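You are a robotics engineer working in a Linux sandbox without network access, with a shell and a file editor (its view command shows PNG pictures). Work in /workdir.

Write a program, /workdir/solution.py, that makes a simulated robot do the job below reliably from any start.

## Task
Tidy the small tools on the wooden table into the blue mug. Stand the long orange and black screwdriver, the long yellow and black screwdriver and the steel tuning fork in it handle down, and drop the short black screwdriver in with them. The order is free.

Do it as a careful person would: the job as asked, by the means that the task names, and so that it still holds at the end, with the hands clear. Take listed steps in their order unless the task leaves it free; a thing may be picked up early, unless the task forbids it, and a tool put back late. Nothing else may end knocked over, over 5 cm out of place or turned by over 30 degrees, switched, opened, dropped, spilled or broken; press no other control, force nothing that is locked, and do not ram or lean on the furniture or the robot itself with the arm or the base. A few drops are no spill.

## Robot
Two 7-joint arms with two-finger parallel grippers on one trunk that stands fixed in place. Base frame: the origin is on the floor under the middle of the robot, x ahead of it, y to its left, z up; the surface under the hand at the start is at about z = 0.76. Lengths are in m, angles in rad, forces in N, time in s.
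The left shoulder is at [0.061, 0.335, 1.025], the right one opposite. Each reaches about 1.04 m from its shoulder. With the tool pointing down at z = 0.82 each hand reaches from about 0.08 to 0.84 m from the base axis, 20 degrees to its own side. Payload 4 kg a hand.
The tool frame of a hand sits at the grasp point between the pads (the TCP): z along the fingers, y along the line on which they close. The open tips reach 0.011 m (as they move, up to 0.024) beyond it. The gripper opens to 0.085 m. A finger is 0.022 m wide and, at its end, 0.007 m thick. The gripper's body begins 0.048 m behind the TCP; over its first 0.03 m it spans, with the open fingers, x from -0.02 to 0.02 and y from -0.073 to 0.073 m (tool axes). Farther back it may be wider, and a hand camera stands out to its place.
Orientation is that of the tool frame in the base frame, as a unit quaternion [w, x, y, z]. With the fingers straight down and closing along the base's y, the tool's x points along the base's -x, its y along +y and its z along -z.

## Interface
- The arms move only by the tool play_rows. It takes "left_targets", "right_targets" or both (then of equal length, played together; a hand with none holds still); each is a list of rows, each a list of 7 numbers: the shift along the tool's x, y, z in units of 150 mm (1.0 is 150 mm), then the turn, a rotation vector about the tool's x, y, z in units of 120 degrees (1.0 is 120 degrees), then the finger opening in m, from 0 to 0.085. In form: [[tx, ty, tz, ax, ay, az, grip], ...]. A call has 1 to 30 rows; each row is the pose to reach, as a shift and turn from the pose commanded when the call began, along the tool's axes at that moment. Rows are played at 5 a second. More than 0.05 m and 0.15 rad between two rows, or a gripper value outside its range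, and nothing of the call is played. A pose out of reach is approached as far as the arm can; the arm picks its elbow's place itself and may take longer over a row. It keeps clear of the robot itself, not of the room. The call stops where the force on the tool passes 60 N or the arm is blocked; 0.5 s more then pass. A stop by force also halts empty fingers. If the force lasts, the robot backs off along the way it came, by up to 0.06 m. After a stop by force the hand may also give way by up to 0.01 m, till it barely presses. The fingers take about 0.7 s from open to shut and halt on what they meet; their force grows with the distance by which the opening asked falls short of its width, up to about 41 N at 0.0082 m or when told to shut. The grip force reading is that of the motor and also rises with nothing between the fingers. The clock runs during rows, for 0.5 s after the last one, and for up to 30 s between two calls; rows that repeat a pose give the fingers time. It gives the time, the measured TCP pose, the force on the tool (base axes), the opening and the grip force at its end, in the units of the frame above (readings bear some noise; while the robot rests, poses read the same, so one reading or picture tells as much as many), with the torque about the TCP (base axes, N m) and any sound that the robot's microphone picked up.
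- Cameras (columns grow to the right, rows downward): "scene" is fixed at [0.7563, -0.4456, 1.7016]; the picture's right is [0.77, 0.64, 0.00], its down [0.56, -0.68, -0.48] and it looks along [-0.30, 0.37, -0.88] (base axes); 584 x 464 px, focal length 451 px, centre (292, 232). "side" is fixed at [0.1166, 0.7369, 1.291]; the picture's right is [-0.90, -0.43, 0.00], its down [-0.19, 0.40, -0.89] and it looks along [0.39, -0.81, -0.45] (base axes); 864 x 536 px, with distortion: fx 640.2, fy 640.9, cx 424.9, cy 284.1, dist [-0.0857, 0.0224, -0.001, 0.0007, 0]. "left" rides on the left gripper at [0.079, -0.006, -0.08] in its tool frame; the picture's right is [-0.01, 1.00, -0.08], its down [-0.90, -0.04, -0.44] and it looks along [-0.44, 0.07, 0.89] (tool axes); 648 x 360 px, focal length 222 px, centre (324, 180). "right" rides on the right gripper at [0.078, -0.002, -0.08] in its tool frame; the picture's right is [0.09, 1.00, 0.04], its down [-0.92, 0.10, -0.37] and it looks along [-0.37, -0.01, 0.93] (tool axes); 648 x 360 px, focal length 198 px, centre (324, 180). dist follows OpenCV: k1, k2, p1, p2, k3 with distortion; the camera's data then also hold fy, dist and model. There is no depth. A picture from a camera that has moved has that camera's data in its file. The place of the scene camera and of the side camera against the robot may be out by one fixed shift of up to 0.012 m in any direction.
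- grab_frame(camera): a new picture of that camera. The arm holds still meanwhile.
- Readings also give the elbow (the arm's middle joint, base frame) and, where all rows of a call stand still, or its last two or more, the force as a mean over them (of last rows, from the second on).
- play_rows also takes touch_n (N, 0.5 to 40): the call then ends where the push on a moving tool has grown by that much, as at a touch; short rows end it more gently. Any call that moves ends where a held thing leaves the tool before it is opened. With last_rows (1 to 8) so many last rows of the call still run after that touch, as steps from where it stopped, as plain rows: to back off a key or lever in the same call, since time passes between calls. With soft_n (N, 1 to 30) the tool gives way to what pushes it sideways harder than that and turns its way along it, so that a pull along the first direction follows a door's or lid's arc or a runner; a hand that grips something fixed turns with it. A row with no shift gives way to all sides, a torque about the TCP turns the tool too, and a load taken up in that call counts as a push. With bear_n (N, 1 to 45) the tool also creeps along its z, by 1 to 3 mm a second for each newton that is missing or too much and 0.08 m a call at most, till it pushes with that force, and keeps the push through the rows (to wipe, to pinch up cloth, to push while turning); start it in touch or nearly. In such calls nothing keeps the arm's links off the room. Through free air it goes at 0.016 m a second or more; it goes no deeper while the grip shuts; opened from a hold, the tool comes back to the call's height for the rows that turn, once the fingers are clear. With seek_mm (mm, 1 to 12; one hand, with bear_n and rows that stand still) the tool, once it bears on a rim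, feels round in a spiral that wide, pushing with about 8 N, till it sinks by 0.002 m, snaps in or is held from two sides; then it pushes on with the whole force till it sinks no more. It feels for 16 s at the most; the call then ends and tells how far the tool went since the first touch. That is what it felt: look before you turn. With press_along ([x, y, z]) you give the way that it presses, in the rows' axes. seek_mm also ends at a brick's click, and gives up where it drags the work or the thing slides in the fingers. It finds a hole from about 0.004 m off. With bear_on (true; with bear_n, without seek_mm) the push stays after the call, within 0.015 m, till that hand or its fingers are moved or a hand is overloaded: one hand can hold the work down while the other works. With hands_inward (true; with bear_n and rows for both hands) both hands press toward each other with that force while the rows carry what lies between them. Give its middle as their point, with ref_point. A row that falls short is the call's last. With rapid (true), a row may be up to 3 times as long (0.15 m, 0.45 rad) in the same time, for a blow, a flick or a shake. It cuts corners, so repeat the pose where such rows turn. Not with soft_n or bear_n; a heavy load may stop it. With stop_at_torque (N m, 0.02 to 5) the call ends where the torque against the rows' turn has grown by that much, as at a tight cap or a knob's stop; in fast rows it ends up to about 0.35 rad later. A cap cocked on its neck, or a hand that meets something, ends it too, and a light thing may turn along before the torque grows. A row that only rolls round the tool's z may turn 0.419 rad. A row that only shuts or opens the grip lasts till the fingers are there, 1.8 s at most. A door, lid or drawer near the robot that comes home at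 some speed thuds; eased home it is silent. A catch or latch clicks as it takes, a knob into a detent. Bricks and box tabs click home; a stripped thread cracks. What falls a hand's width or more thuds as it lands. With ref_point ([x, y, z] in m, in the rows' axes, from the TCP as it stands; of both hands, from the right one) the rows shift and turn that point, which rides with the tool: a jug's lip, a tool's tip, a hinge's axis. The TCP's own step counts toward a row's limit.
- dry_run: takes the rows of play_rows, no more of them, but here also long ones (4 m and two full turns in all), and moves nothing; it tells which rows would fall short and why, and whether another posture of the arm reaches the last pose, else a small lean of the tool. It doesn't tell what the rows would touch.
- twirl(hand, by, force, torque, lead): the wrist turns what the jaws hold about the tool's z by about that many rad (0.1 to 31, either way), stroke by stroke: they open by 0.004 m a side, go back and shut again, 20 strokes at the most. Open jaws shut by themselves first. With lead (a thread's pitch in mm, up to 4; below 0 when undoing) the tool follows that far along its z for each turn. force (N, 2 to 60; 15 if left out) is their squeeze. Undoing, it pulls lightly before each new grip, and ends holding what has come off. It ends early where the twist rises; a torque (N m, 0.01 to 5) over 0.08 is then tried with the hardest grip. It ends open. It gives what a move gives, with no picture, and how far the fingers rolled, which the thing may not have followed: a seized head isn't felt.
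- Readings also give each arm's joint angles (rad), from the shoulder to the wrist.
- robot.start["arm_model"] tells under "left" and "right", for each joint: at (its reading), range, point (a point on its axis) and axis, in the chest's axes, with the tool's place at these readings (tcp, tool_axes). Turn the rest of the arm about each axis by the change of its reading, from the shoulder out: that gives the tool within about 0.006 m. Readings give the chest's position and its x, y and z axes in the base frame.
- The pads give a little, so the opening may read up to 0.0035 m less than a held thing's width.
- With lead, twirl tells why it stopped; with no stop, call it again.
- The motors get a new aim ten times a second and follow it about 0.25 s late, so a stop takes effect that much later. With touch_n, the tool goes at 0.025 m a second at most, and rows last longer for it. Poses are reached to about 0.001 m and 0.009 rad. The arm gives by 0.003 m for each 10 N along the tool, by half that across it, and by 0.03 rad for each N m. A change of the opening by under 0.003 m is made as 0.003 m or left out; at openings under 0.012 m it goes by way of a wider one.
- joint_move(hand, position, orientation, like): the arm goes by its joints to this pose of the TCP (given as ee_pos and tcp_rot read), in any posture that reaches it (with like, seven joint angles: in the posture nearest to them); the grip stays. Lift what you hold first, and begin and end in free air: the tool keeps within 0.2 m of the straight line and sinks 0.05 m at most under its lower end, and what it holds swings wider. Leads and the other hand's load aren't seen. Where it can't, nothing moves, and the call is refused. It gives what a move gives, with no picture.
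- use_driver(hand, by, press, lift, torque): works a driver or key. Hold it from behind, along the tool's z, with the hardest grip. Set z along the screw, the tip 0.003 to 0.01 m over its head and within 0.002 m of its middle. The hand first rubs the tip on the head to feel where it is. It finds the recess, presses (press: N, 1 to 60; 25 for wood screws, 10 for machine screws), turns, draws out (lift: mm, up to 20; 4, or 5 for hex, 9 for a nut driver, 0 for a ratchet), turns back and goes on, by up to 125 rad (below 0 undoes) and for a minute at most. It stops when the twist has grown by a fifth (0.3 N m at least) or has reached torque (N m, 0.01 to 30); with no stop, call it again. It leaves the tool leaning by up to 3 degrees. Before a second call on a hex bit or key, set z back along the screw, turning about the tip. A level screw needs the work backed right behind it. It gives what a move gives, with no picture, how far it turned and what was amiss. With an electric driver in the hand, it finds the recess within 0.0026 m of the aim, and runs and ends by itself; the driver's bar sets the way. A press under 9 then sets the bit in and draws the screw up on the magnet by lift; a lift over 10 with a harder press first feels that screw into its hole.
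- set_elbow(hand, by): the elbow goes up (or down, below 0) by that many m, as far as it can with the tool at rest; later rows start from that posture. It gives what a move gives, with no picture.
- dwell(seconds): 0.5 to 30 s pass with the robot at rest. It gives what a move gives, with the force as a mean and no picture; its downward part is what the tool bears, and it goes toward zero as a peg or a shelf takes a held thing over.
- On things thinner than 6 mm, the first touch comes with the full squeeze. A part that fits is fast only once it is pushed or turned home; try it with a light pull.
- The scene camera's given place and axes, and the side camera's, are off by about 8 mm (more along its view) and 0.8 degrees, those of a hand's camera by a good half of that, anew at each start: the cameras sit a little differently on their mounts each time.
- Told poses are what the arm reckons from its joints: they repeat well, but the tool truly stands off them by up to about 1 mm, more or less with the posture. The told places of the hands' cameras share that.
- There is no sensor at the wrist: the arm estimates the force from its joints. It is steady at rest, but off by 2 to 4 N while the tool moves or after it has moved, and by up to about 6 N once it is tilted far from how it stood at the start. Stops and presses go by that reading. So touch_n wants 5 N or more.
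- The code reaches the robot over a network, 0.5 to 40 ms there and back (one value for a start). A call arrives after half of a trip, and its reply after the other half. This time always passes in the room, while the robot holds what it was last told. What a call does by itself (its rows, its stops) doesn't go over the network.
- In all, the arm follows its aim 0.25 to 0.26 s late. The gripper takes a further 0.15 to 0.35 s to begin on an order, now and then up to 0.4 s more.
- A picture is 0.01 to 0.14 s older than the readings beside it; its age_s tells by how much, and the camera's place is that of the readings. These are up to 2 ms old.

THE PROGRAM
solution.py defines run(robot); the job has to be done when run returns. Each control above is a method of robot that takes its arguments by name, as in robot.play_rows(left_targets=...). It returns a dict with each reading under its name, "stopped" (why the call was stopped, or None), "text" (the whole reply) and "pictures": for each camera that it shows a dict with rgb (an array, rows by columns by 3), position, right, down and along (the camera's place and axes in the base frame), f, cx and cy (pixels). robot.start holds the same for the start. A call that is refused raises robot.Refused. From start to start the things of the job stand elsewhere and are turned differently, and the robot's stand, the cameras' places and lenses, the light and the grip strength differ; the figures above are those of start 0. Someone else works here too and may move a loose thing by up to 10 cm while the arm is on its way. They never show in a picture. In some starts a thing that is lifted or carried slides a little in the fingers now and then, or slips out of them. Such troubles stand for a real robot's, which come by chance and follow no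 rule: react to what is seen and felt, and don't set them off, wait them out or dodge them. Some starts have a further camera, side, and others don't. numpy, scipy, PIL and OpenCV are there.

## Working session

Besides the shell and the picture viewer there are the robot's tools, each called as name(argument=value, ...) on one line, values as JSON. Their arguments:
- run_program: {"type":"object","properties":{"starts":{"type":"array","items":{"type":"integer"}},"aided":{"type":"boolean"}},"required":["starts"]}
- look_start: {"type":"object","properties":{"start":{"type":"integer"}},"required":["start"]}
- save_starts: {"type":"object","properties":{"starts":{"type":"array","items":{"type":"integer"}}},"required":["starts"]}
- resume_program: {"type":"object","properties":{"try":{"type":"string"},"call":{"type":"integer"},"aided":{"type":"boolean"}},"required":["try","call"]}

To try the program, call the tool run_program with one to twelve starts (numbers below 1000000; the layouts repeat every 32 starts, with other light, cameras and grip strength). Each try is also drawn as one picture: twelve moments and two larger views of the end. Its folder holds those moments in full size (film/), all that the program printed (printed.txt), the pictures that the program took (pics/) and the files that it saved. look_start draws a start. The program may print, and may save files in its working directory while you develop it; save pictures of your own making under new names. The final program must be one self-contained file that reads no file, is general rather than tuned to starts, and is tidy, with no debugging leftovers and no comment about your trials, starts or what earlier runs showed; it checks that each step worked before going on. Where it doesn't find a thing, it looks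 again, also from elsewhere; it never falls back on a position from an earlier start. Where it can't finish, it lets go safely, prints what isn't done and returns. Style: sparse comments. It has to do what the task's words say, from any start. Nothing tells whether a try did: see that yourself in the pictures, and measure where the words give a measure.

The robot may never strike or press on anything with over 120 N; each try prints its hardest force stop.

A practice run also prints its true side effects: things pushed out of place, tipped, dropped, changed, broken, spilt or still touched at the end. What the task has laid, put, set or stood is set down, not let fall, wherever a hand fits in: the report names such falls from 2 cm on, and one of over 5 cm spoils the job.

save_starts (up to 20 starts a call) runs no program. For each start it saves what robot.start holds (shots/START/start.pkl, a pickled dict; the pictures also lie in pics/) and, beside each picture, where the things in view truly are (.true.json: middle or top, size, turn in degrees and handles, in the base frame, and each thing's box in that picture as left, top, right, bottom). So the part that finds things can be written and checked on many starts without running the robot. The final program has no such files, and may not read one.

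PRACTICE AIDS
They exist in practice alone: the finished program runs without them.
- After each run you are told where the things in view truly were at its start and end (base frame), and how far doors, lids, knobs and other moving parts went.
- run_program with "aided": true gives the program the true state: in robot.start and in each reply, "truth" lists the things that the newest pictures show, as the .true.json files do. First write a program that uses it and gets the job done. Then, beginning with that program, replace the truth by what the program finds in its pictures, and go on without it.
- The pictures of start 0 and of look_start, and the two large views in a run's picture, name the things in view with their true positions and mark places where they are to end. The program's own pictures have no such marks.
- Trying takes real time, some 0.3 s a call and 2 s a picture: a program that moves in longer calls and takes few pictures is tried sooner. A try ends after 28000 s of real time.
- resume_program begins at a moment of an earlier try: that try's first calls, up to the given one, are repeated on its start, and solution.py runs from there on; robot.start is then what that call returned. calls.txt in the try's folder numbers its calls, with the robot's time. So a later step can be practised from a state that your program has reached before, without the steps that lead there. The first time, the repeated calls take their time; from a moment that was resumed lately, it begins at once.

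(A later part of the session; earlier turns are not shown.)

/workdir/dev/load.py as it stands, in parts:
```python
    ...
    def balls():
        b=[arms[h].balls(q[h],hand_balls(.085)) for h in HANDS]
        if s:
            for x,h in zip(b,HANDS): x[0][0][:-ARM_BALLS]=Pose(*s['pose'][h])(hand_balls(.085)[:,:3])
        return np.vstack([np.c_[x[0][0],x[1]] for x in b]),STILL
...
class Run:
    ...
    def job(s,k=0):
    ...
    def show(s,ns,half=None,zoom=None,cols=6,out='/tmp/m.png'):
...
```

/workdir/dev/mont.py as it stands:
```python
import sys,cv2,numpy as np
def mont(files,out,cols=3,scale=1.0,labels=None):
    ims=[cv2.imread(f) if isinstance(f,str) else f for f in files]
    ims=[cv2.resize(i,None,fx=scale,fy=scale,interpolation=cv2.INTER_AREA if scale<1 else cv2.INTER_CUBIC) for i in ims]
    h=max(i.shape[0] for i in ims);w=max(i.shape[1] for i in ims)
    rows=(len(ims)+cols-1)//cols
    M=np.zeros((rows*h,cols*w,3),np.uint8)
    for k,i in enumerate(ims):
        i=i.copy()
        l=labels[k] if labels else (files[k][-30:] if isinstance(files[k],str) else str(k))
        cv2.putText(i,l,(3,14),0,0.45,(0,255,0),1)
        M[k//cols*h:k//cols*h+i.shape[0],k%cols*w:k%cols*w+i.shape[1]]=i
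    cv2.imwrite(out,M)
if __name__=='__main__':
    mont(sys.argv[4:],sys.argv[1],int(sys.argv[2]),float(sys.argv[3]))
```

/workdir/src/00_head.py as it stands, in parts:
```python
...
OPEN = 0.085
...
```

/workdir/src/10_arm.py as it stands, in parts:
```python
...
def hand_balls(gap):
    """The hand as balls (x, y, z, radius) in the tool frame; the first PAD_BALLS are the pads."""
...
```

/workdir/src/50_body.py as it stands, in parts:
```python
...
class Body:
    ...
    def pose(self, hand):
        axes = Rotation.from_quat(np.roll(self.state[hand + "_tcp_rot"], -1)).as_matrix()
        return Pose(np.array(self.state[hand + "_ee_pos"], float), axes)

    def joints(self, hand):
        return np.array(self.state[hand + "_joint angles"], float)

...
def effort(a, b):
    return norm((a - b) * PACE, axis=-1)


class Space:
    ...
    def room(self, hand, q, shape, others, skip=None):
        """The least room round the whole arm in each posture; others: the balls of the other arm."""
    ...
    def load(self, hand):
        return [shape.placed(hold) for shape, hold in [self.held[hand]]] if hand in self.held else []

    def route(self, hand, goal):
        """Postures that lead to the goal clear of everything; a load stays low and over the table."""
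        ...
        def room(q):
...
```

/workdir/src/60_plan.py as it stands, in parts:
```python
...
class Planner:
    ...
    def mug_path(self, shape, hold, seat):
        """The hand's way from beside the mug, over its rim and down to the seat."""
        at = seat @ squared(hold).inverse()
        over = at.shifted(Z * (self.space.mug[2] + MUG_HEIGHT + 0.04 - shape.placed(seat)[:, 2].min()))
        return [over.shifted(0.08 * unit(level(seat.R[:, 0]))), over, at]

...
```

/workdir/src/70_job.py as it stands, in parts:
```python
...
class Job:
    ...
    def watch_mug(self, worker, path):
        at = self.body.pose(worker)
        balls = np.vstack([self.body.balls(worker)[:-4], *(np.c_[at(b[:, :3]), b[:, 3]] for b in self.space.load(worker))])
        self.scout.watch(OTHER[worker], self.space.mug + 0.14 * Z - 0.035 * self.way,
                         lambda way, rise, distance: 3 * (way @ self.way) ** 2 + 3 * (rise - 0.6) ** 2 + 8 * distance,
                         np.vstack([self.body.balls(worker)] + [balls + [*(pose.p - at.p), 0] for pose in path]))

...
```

run_program(starts=[0,2,13], aided=true)

```text
start 0: the program ran to its end; ended at 362 s after 201 calls; force stops 0; side effects: none; picture: runs/020_start0/film.png
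truly, at the start (base frame, m): cross screwdriver middle [0.441, 0.273, 0.775], turned -16.0 degrees; mug middle [0.579, 0.101, 0.807], turned 21.0 degrees; flat screwdriver middle [0.775, -0.257, 0.775], turned 106.0 degrees; tuning fork middle [0.343, -0.081, 0.763], turned -85.0 degrees; stubby screwdriver middle [0.502, -0.011, 0.776], turned -169.0 degrees; kitchen scale tare button middle [0.46, -0.355, 0.779], slid to -0.0 (shut 0.0, open 0.002); kitchen scale middle [0.551, -0.308, 0.769], turned -95.0 degrees
truly, at the end (base frame, m): cross screwdriver middle [0.542, 0.101, 0.868], turned -178.0 degrees; mug middle [0.579, 0.101, 0.807], turned 22.0 degrees; flat screwdriver middle [0.584, 0.089, 0.874], turned -40.0 degrees; tuning fork middle [0.571, 0.12, 0.828], turned 82.0 degrees; stubby screwdriver middle [0.557, 0.072, 0.841], turned -115.0 degrees; kitchen scale tare button middle [0.46, -0.355, 0.779], slid to -0.0 (shut 0.0, open 0.002); trumpet middle [0.537, 0.59, 0.818], turned -85.0 degrees
truly, parts that move: kitchen scale tare button slides from 0 (shut) to 2 (open) mm: -0 at the start, -0 to -0 on the way, -0 at the end; trumpet third valve slides from 0 (shut) to 15 (open) mm: -0 at the start, -0 to -0 on the way, -0 at the end; trumpet second valve slides from 0 (shut) to 15 (open) mm: -0 at the start, -0 to -0 on the way, -0 at the end; trumpet first valve slides from 0 (shut) to 15 (open) mm: -0 at the start, -0 to -0 on the way, -0 at the end

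start 2: the program ran to its end; ended at 329 s after 173 calls; force stops 0; side effects: none; picture: runs/020_start2/film.png
truly, at the start (base frame, m): cross screwdriver middle [0.49, 0.159, 0.771], turned 41.0 degrees; mug middle [0.827, -0.037, 0.803], turned -135.0 degrees; flat screwdriver middle [0.717, -0.155, 0.771], turned 170.0 degrees; tuning fork middle [0.587, 0.037, 0.758], turned 168.0 degrees; stubby screwdriver middle [0.526, -0.135, 0.772], turned 100.0 degrees; kitchen scale tare button middle [0.516, -0.341, 0.774], slid to -0.0 (shut 0.0, open 0.002); kitchen scale middle [0.603, -0.286, 0.764], turned -90.0 degrees
truly, at the end (base frame, m): cross screwdriver middle [0.84, -0.002, 0.864], turned 122.0 degrees; mug middle [0.827, -0.037, 0.803], turned -135.0 degrees; flat screwdriver middle [0.831, -0.044, 0.869], turned -130.0 degrees; tuning fork middle [0.866, -0.025, 0.823], turned 2.0 degrees; stubby screwdriver middle [0.818, -0.019, 0.842], turned -99.0 degrees; trumpet middle [0.526, 0.599, 0.814], turned -109.0 degrees; kitchen scale tare button middle [0.516, -0.341, 0.774], slid to -0.0 (shut 0.0, open 0.002)
truly, parts that move: kitchen scale tare button slides from 0 (shut) to 2 (open) mm: -0 at the start, -0 to -0 on the way, -0 at the end; trumpet third valve slides from 0 (shut) to 15 (open) mm: -0 at the start, -0 to -0 on the way, -0 at the end; trumpet second valve slides from 0 (shut) to 15 (open) mm: -0 at the start, -0 to -0 on the way, -0 at the end; trumpet first valve slides from 0 (shut) to 15 (open) mm: -0 at the start, -0 to -0 on the way, -0 at the end; trumpet case lid turns from 0 (shut) to 92 (open) degrees: -0 at the start, -0 to -0 on the way, -0 at the end

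start 13: the program ran to its end; ended at 346 s after 178 calls; force stops 0; side effects: mug blue tipped; unit stubby screwdriver on the floor; mug blue was pushed out of place; picture: runs/020_start13/film.png
truly, at the start (base frame, m): cross screwdriver middle [0.503, 0.18, 0.779], turned -172.0 degrees; mug middle [0.644, 0.054, 0.811], turned 34.0 degrees; flat screwdriver middle [0.886, -0.206, 0.779], turned -89.0 degrees; tuning fork middle [0.449, -0.145, 0.766], turned -122.0 degrees; stubby screwdriver middle [0.728, -0.114, 0.78], turned -45.0 degrees; trumpet middle [0.385, 0.513, 0.821], turned -62.0 degrees; kitchen scale tare button middle [0.585, -0.375, 0.782], slid to -0.0 (shut 0.0, open 0.002); kitchen scale middle [0.664, -0.31, 0.772], turned -83.0 degrees
truly, at the end (base frame, m): cross screwdriver middle [0.771, 0.004, 0.792], turned -22.0 degrees; mug middle [0.71, 0.027, 0.794], turned 67.0 degrees; flat screwdriver middle [0.764, -0.022, 0.785], turned -19.0 degrees; tuning fork middle [0.73, 0.009, 0.773], turned -18.0 degrees; stubby screwdriver middle [0.029, -0.198, 0.092], turned -93.0 degrees; trumpet middle [0.385, 0.513, 0.821], turned -62.0 degrees; trumpet third valve middle [0.436, 0.535, 0.787], slid to -0.0 (shut 0.0, open 0.015)
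truly, parts that move: kitchen scale tare button slides from 0 (shut) to 2 (open) mm: -0 at the start, -0 to -0 on the way, -0 at the end; trumpet third valve slides from 0 (shut) to 15 (open) mm: -0 at the start, -0 to -0 on the way, -0 at the end; trumpet second valve slides from 0 (shut) to 15 (open) mm: -0 at the start, -0 to -0 on the way, -0 at the end; trumpet first valve slides from 0 (shut) to 15 (open) mm: -0 at the start, -0 to -0 on the way, -0 at the end; trumpet case lid turns from 0 (shut) to 92 (open) degrees: -0 at the start, -0 to -0 on the way, -0 at the end
```

```bash
cd /workdir && cat > dev/lg.sh <<'EOF'
#!/bin/bash
# lg.sh run [pattern]
grep -v '^ ' /workdir/runs/$1/log.txt | grep -E "${2:-PICK|PUT|LAY|SETBACK|STOPPED|REFUSED|NO LOOK|down|Traceback|Error|SOUND|PRESS}" | cut -c1-${3:-170}
EOF
chmod +x dev/lg.sh; dev/lg.sh 020_start13; dev/lg.sh 020_start13 . 210| tail -32
```

```text
[16 14s] PICK tuning fork right 1.86 [-1.  0.  0.]
[30 68s] PUT tuning fork
[44 99s] down [ 0.0001  0.0001 -0.0016] [-0.8, 0.4, -1.4] 0.0199
[51 106s] PICK orange screwdriver right 0.78 [-0.9848  0.     -0.1736]
[65 132s] PUT orange screwdriver
[67 140s] NO LOOKOUT left [0.5951 0.044  0.9031]
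[76 150s] down [0.0007 0.     0.0002] [0.3, 1.4, -1.4] 0.006
[83 158s] PICK yellow screwdriver right 1.85 [-0.9205 -0.3907  0.    ]
[96 186s] LAY yellow screwdriver [0.5    0.0202 0.7745]
[104 200s] PICK yellow screwdriver right 1.55 [-0.9848  0.     -0.1736]
[116 220s] PUT yellow screwdriver
[131 255s] down [-0.0009  0.0007  0.0003] [0.3, 1.2, 0.9] 0.006
[138 261s] PICK short screwdriver right 2.06 [-0.9945  0.      0.1045]
[156 295s] PUT short screwdriver
[170 321s] STOPPED play_rows stopped in row 15 (right hand): the arm was blocked; the commanded pos [(0.0852, 0.0, [0.5587, 0.1984, 1.0068]), (0.0341, 43.2, [0.6039, 0.04
[171 322s] STOPPED play_rows stopped in row 2 (right hand): the arm was blocked; the commanded pose [(0.0852, 0.0, [0.5585, 0.1986, 1.0068]), (0.0341, 42.2, [0.6031, 0.04
[171 322s] SETBACK stopped in row 2 (right hand): the arm was blocked; the commanded pose is now the measured one
[171 322s] PUT short screwdriver
[173 331s] SETBACK no clear way for the arm
[173 331s] PUT short screwdriver
[173 331s] SETBACK no clear way for the arm
[173 331s] PUT short screwdriver
[173 331s] SETBACK no clear way for the arm
[173 331s] PUT short screwdriver
[173 331s] SETBACK no clear way for the arm
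[173 331s] PUT short screwdriver
[173 331s] SETBACK no clear way for the arm
[173 331s] PUT short screwdriver
[173 331s] SETBACK no clear way for the arm
[173 331s] PUT short screwdriver
[173 331s] SETBACK no clear way for the arm
[178 346s] SOUND heard: thud, thud, thud
[154 291s] #45 lying short  q 0.66 seen 1.00 d [0 0 0] [-1  0  1] H [-1  0 22]
[155 293s] width 0.0355 [-0.0004 -0.0005  0.0013]
[156 295s] PUT short screwdriver
[165 313s] #46 held short  q 0.72 seen 1.45 d [2 0 1] [ 0 -4  0] H [ 1  0 21]
[165 313s] #47 mug mug q 0.65 seen 0.95 d [0 1 0] [0 0 0] ERR [0.2 0.7 0. ]
[165 313s] #48 standing tuning q 0.40 seen 0.84 d [ 1  5 -2] [ 3  0 -5] ERR [ 2.5 -0.5  2.3] AT [[25, -2, 25], [32, -1, 99]]
[165 313s] #49 standing orange q 0.48 seen 0.96 d [-3  2  1] [0 1 0] H [ 2 -1 45] AT [[4, 14, 23], [3, 16, 97]]
[165 313s] #50 standing yellow q 0.45 seen 0.93 d [ 0 -1 -1] [0 0 0] H [ 2  1 47] AT [[4, -15, 23], [3, -19, 97]]
[169 316s] #51 held short  q 0.65 seen 0.75 d [-15   0  18] [  1 102  -1] H [-5  0 15]
[169 316s] #52 mug mug q 0.78 seen 0.78 d [0 0 0] [0 0 0] ERR [0.5 0.3 0. ]
[169 316s] #53 standing tuning q 0.39 seen 1.10 d [ 6 -2 -1] [-1 -4 -7] ERR [0.8 2.7 3.6] AT [[20, 5, 27], [31, 1, 100]]
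[169 316s] #54 standing orange q 0.59 seen 1.19 d [ 1 -3 -1] [-2  0  0] H [ 1  0 46] AT [[3, 17, 22], [2, 16, 96]]
[169 316s] #55 standing yellow q 0.62 seen 0.91 d [-1  2  0] [0 0 0] H [ 2 -1 47] AT [[4, -16, 23], [3, -20, 97]]
[170 321s] STOPPED play_rows stopped in row 15 (right hand): the arm was blocked; the commanded pos [(0.0852, 0.0, [0.5587, 0.1984, 1.0068]), (0.0341, 43.2, [0.6039, 0.0434, 0.9648])]
[171 322s] STOPPED play_rows stopped in row 2 (right hand): the arm was blocked; the commanded pose [(0.0852, 0.0, [0.5585, 0.1986, 1.0068]), (0.0341, 42.2, [0.6031, 0.0429, 0.9689])]
[171 322s] SETBACK stopped in row 2 (right hand): the arm was blocked; the commanded pose is now the measured one
[171 322s] PUT short screwdriver
[173 331s] SETBACK no clear way for the arm
[173 331s] PUT short screwdriver
[173 331s] SETBACK no clear way for the arm
[173 331s] PUT short screwdriver
[173 331s] SETBACK no clear way for the arm
[173 331s] PUT short screwdriver
[173 331s] SETBACK no clear way for the arm
[173 331s] PUT short screwdriver
[173 331s] SETBACK no clear way for the arm
[173 331s] PUT short screwdriver
[173 331s] SETBACK no clear way for the arm
[173 331s] PUT short screwdriver
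[173 331s] SETBACK no clear way for the arm
[178 346s] SOUND heard: thud, thud, thud
[178 346s] end
```

View /workdir/runs/020_start13/film.png

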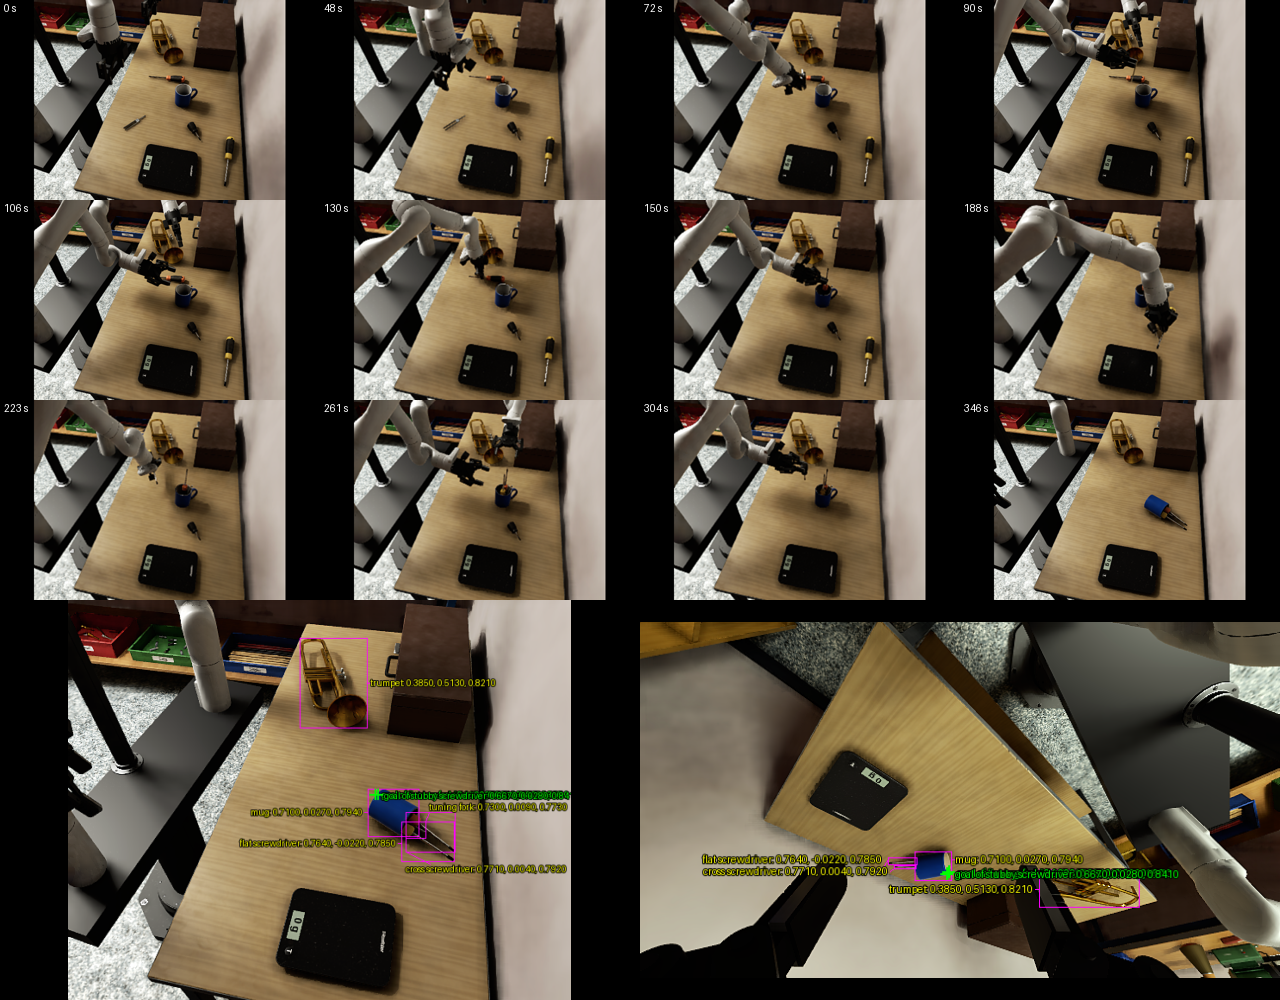

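```bash
cd /workdir && cat > dev/show.py <<'EOF'
exec(open('/workdir/dev/load.py').read())
Run(sys.argv[1]).show([int(a) for a in sys.argv[2:]])
EOF
python3 dev/show.py 020_start13 46 51 48 49
```

```text
(no output)
```

View /tmp/m.png

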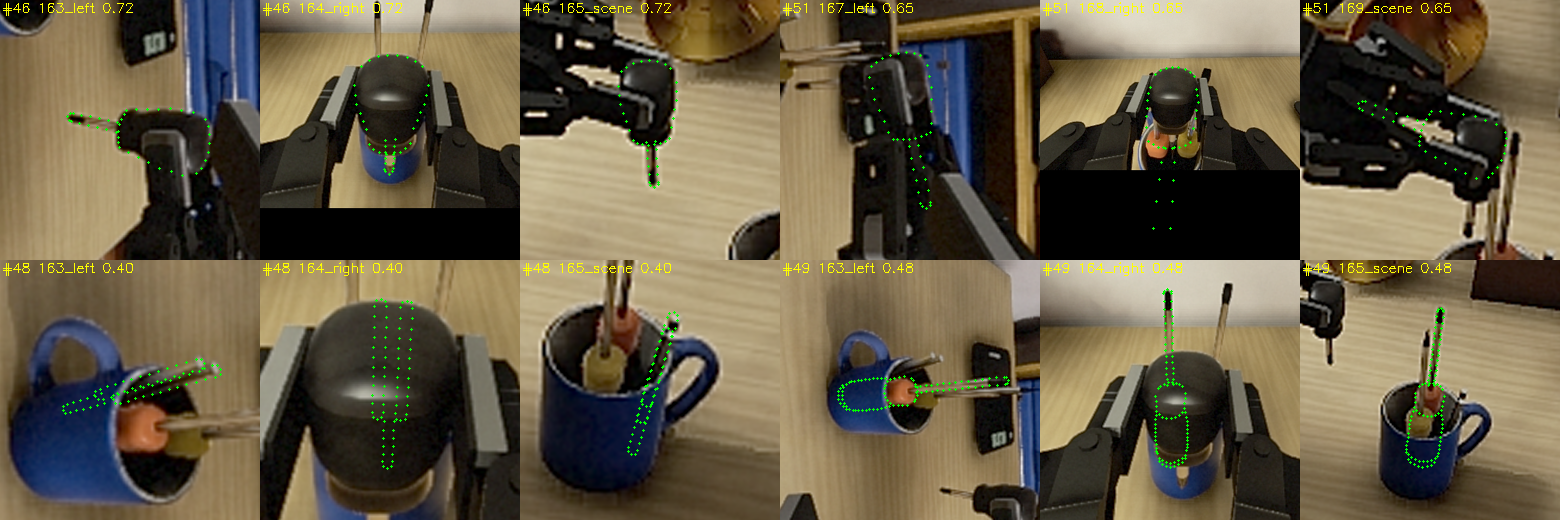

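```bash
cd /workdir && for s in 0 2; do dev/lg.sh 020_start$s; dev/lg.sh 020_start$s . 220| tail -14 | grep -v 'mug mug'; done; grep -h lying runs/020_*/log.txt | awk '{print $5,$7,$9}' | sort | awk '{a[$1]=a[$1]" "$2"/"$3} END{for(k in a) print k,a[k]}'
cat > /tmp/a.py <<'EOF'
exec(open('/workdir/dev/load.py').read())
r=Run('020_start13'); k=[s['tag'] for s in r.states].index('lookout'); j=r.job(k)
def travel(hand,goals,costs):
    print(len(goals))
    for i in np.argsort(costs+.5*effort(j.body.joints(hand),goals))[:30:3]:
        t=time.time(); p=j.space.route(hand,goals[i]); print(j.body.arms[hand].pose(goals[i]).p,costs[i],p and len(p),time.time()-t)
j.space.travel=travel
print(j.body.balls('right')[-11:], j.body.pose('left').p, j.space.room('left',j.body.joints('left')[None],hand_balls(OPEN),j.body.balls('right')))
j.watch_mug('right',j.mug_path('right'))
EOF
python3 /tmp/a.py
```

```text
[16 14s] PICK tuning fork right 1.99 [-1.  0.  0.]
[31 67s] STOPPED play_rows stopped in row 9 (right hand): the held thing left the tool; the comma [(0.0851, 0.1, [0.2997, 0.3699, 1.1548]), (0.0, 32.5, [0.3482, -0.1291, 
[31 67s] SETBACK stopped in row 9 (right hand): the held thing left the tool; the commanded pose is now the measured one
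[31 67s] SETBACK the tuning fork slipped out of the fingers
[34 67s] PICK tuning fork right 2.3 [-1.  0.  0.]
[47 84s] PUT tuning fork
[62 119s] down [-0.0002  0.0004  0.003 ] [-0.1, 0.9, 2.4] 0.0199
[69 125s] PICK orange screwdriver right 1.63 [-0.9848 -0.1736  0.    ]
[85 160s] PUT orange screwdriver
[100 195s] down [ 0.0004 -0.0005 -0.0007] [-2.0, 0.4, 4.9] 0.0055
[107 202s] PICK yellow screwdriver right 1.39 [-0.9848  0.1736  0.    ]
[123 234s] PUT yellow screwdriver
[138 263s] down [ 0.0002 -0.0011  0.0128] [-1.5, 1.0, 2.5] 0.0061
[140 265s] down [-0.0002 -0.0018  0.0002] [-3.1, 1.1, 5.3] 0.0061
[147 272s] PICK short screwdriver right 1.94 [-0.9728  0.2068  0.1045]
[159 301s] SETBACK the short screwdriver is not where it was
[162 301s] PICK short screwdriver right 1.46 [-0.9945  0.      0.1045]
[173 317s] PUT short screwdriver
[187 338s] down [0.0001 0.0003 0.0141] [-1.3, 0.8, 2.7] 0.0355
[189 340s] down [-0.0014 -0.002  -0.0022] [-0.9, 0.9, 1.0] 0.0355
[185 332s] #57 standing tuning q 0.45 seen 1.05 d [ 6 -6  0] [-1 -1 -5] ERR [-5.5 -0.9  4.1] AT [[23, 6, 28], [28, 5, 102]]
[185 332s] #58 standing orange q 0.50 seen 1.05 d [ 1  0 -1] [0 0 0] H [ 1  0 48] AT [[2, 17, 21], [2, 17, 95]]
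[185 332s] #59 standing yellow q 0.59 seen 1.19 d [-3  1 -1] [0 1 0] H [ 2  0 49] AT [[4, -16, 21], [3, -18, 95]]
[187 338s] down [0.0001 0.0003 0.0141] [-1.3, 0.8, 2.7] 0.0355
[189 340s] down [-0.0014 -0.002  -0.0022] [-0.9, 0.9, 1.0] 0.0355
[189 340s]   TRUE mug [ 0. -0.  0.] 0 | cros [ 1 15 52] [ -2  18 108] 93 | flat [  1 -19  53] [ -3 -21 113] 94 | tuni [27 -2 68] 82 | stub [-20  -3 122] [-23  -3  96] 83
[196 346s]   TRUE mug [ 0. -0.  0.] 0 | cros [ 2 17 52] [  1  22 108] 93 | flat [  3 -18  53] [  0 -22 114] 92 | tuni [27 -2 68] 82 | stub [-20  -1 106] [-23   0  81] 82
[196 346s] #61 standing tuning q 0.46 seen 1.05 d [-2  8  1] [ 2  2 -7] ERR [-0.2 -1.7  5. ] AT [[24, -3, 29], [26, -1, 103]]
[196 346s] #62 standing orange q 0.65 seen 1.07 d [ 0  1 -1] [ 2 -2  0] H [ 0  0 49] AT [[2, 16, 19], [4, 19, 93]]
[196 346s] #63 standing yellow q 0.60 seen 1.17 d [-2 -2  1] [-2 -1  0] H [ 3  0 47] AT [[5, -16, 22], [5, -21, 96]]
[196 346s] #64 standing short  q 0.54 seen 0.93 d [ -1   2 -10] [3 3 0] H [ 0  0 20] AT [[-20, -1, 111], [-24, -4, 37]]
[196 346s] #65 standing short  q 0.52 seen 0.94 d [ -1   2 -10] [2 3 0] H [ 0  1 20] AT [[-20, -1, 111], [-24, -3, 37]]
[201 362s] end
[16 14s] PICK tuning fork left 1.9 [-1.  0.  0.]
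[31 72s] PUT tuning fork
[47 106s] down [-0.0004 -0.0007 -0.0004] [1.8, 0.2, 4.1] 0.02
[54 112s] PICK orange screwdriver left 0.94 [-0.9848  0.     -0.1736]
[70 147s] PUT orange screwdriver
[85 174s] down [-0.0002 -0.0005 -0.0002] [3.3, -0.7, 2.8] 0.0061
[92 181s] PICK yellow screwdriver right 0.94 [-0.9848  0.     -0.1736]
[107 209s] PUT yellow screwdriver
[122 238s] down [ 0.0001  0.0002 -0.0004] [-0.4, 3.8, -4.0] 0.0061
[129 245s] PICK short screwdriver right 2.66 [-0.9945  0.      0.1045]
[145 276s] PUT short screwdriver
[160 302s] down [-0.0005  0.0007  0.0102] [-0.5, 3.3, -4.9] 0.036
[158 296s] #50 standing tuning q 0.48 seen 0.87 d [ 4 -6 -1] [-3  0 18] ERR [-0.9  6.4 -1.1] AT [[21, 9, 22], [30, 2, 95]]
[158 296s] #51 standing orange q 0.66 seen 1.03 d [ 0 -1  0] [0 0 0] H [ 0  0 47] AT [[4, 16, 22], [4, 21, 96]]
[158 296s] #52 standing yellow q 0.56 seen 0.61 d [-1  1  0] [0 1 0] H [ 1 -1 48] AT [[-4, -16, 22], [-5, -18, 96]]
[160 302s] down [-0.0005  0.0007  0.0102] [-0.5, 3.3, -4.9] 0.036
[160 302s]   TRUE mug [0. 0. 0.] 0 | cros [ 3 18 53] [  1  22 109] 92 | flat [ -6 -17  54] [ -9 -20 114] 93 | tuni [26 -1 68] 81 | stub [-16   5 134] [-20   5 108] 83
[167 309s]   TRUE mug [0. 0. 0.] 0 | cros [ 3 18 53] [  0  22 109] 92 | flat [ -6 -17  54] [ -9 -20 114] 93 | tuni [26 -1 68] 81 | stub [-21   7 113] [-22   5  87] 89
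[167 309s] #54 standing tuning q 0.57 seen 0.77 d [3 8 2] [ 3 -2 -2] ERR [-0.7  0.8  0.3] AT [[20, 1, 23], [31, -1, 96]]
[167 309s] #55 standing orange q 0.67 seen 0.85 d [-1  2  0] [1 0 0] H [ 1 -1 47] AT [[4, 14, 22], [5, 20, 95]]
[167 309s] #56 standing yellow q 0.61 seen 0.91 d [ 0 -1  1] [-2 -1  0] H [ 1 -1 47] AT [[-4, -16, 23], [-4, -21, 97]]
[167 309s] #57 standing short  q 0.73 seen 0.61 d [ 6  1 -2] [ 2 -2  0] H [-1  1 20] AT [[-21, 6, 116], [-18, 3, 43]]
[167 309s] #58 standing short  q 0.75 seen 0.60 d [ 6  2 -2] [ 2 -3  0] H [-1  1 20] AT [[-21, 6, 116], [-18, 3, 42]]
[173 329s] end
orange  0.79/0.69 0.79/0.97 0.81/0.94 0.84/0.89 0.85/0.88 0.85/1.17 0.85/1.17 0.88/0.94 0.92/0.78
yellow  0.83/0.70 0.86/0.79 0.87/0.79 0.87/0.89 0.87/1.15 0.88/0.93 0.88/1.16 0.89/0.88 0.90/0.79 0.90/0.91 0.90/0.99 0.92/1.05
short  0.16/1.00 0.59/1.00 0.65/1.00 0.66/1.00 0.74/1.00 0.74/1.00 0.76/1.00 0.77/0.86 0.78/0.98 0.78/0.98 0.84/1.25
tuning  0.67/1.00 0.73/1.00 0.74/0.91 0.75/1.00 0.78/1.00 0.78/1.08 0.80/0.89 0.82/1.00 0.87/1.00 0.88/0.81 0.89/1.00 0.93/1.16
[[ 0.22   0.039  1.125  0.055]
 [ 0.209  0.01   1.179  0.055]
 [ 0.197 -0.02   1.234  0.055]
 [ 0.186 -0.049  1.288  0.055]
 [ 0.175 -0.079  1.342  0.07 ]
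 [ 0.155 -0.121  1.288  0.06 ]
 [ 0.136 -0.163  1.236  0.06 ]
 [ 0.117 -0.205  1.183  0.06 ]
 [ 0.098 -0.246  1.13   0.06 ]
 [ 0.079 -0.288  1.078  0.06 ]
 [ 0.06  -0.33   1.025  0.07 ]] [0.3   0.37  1.155] [0.121]
0
```

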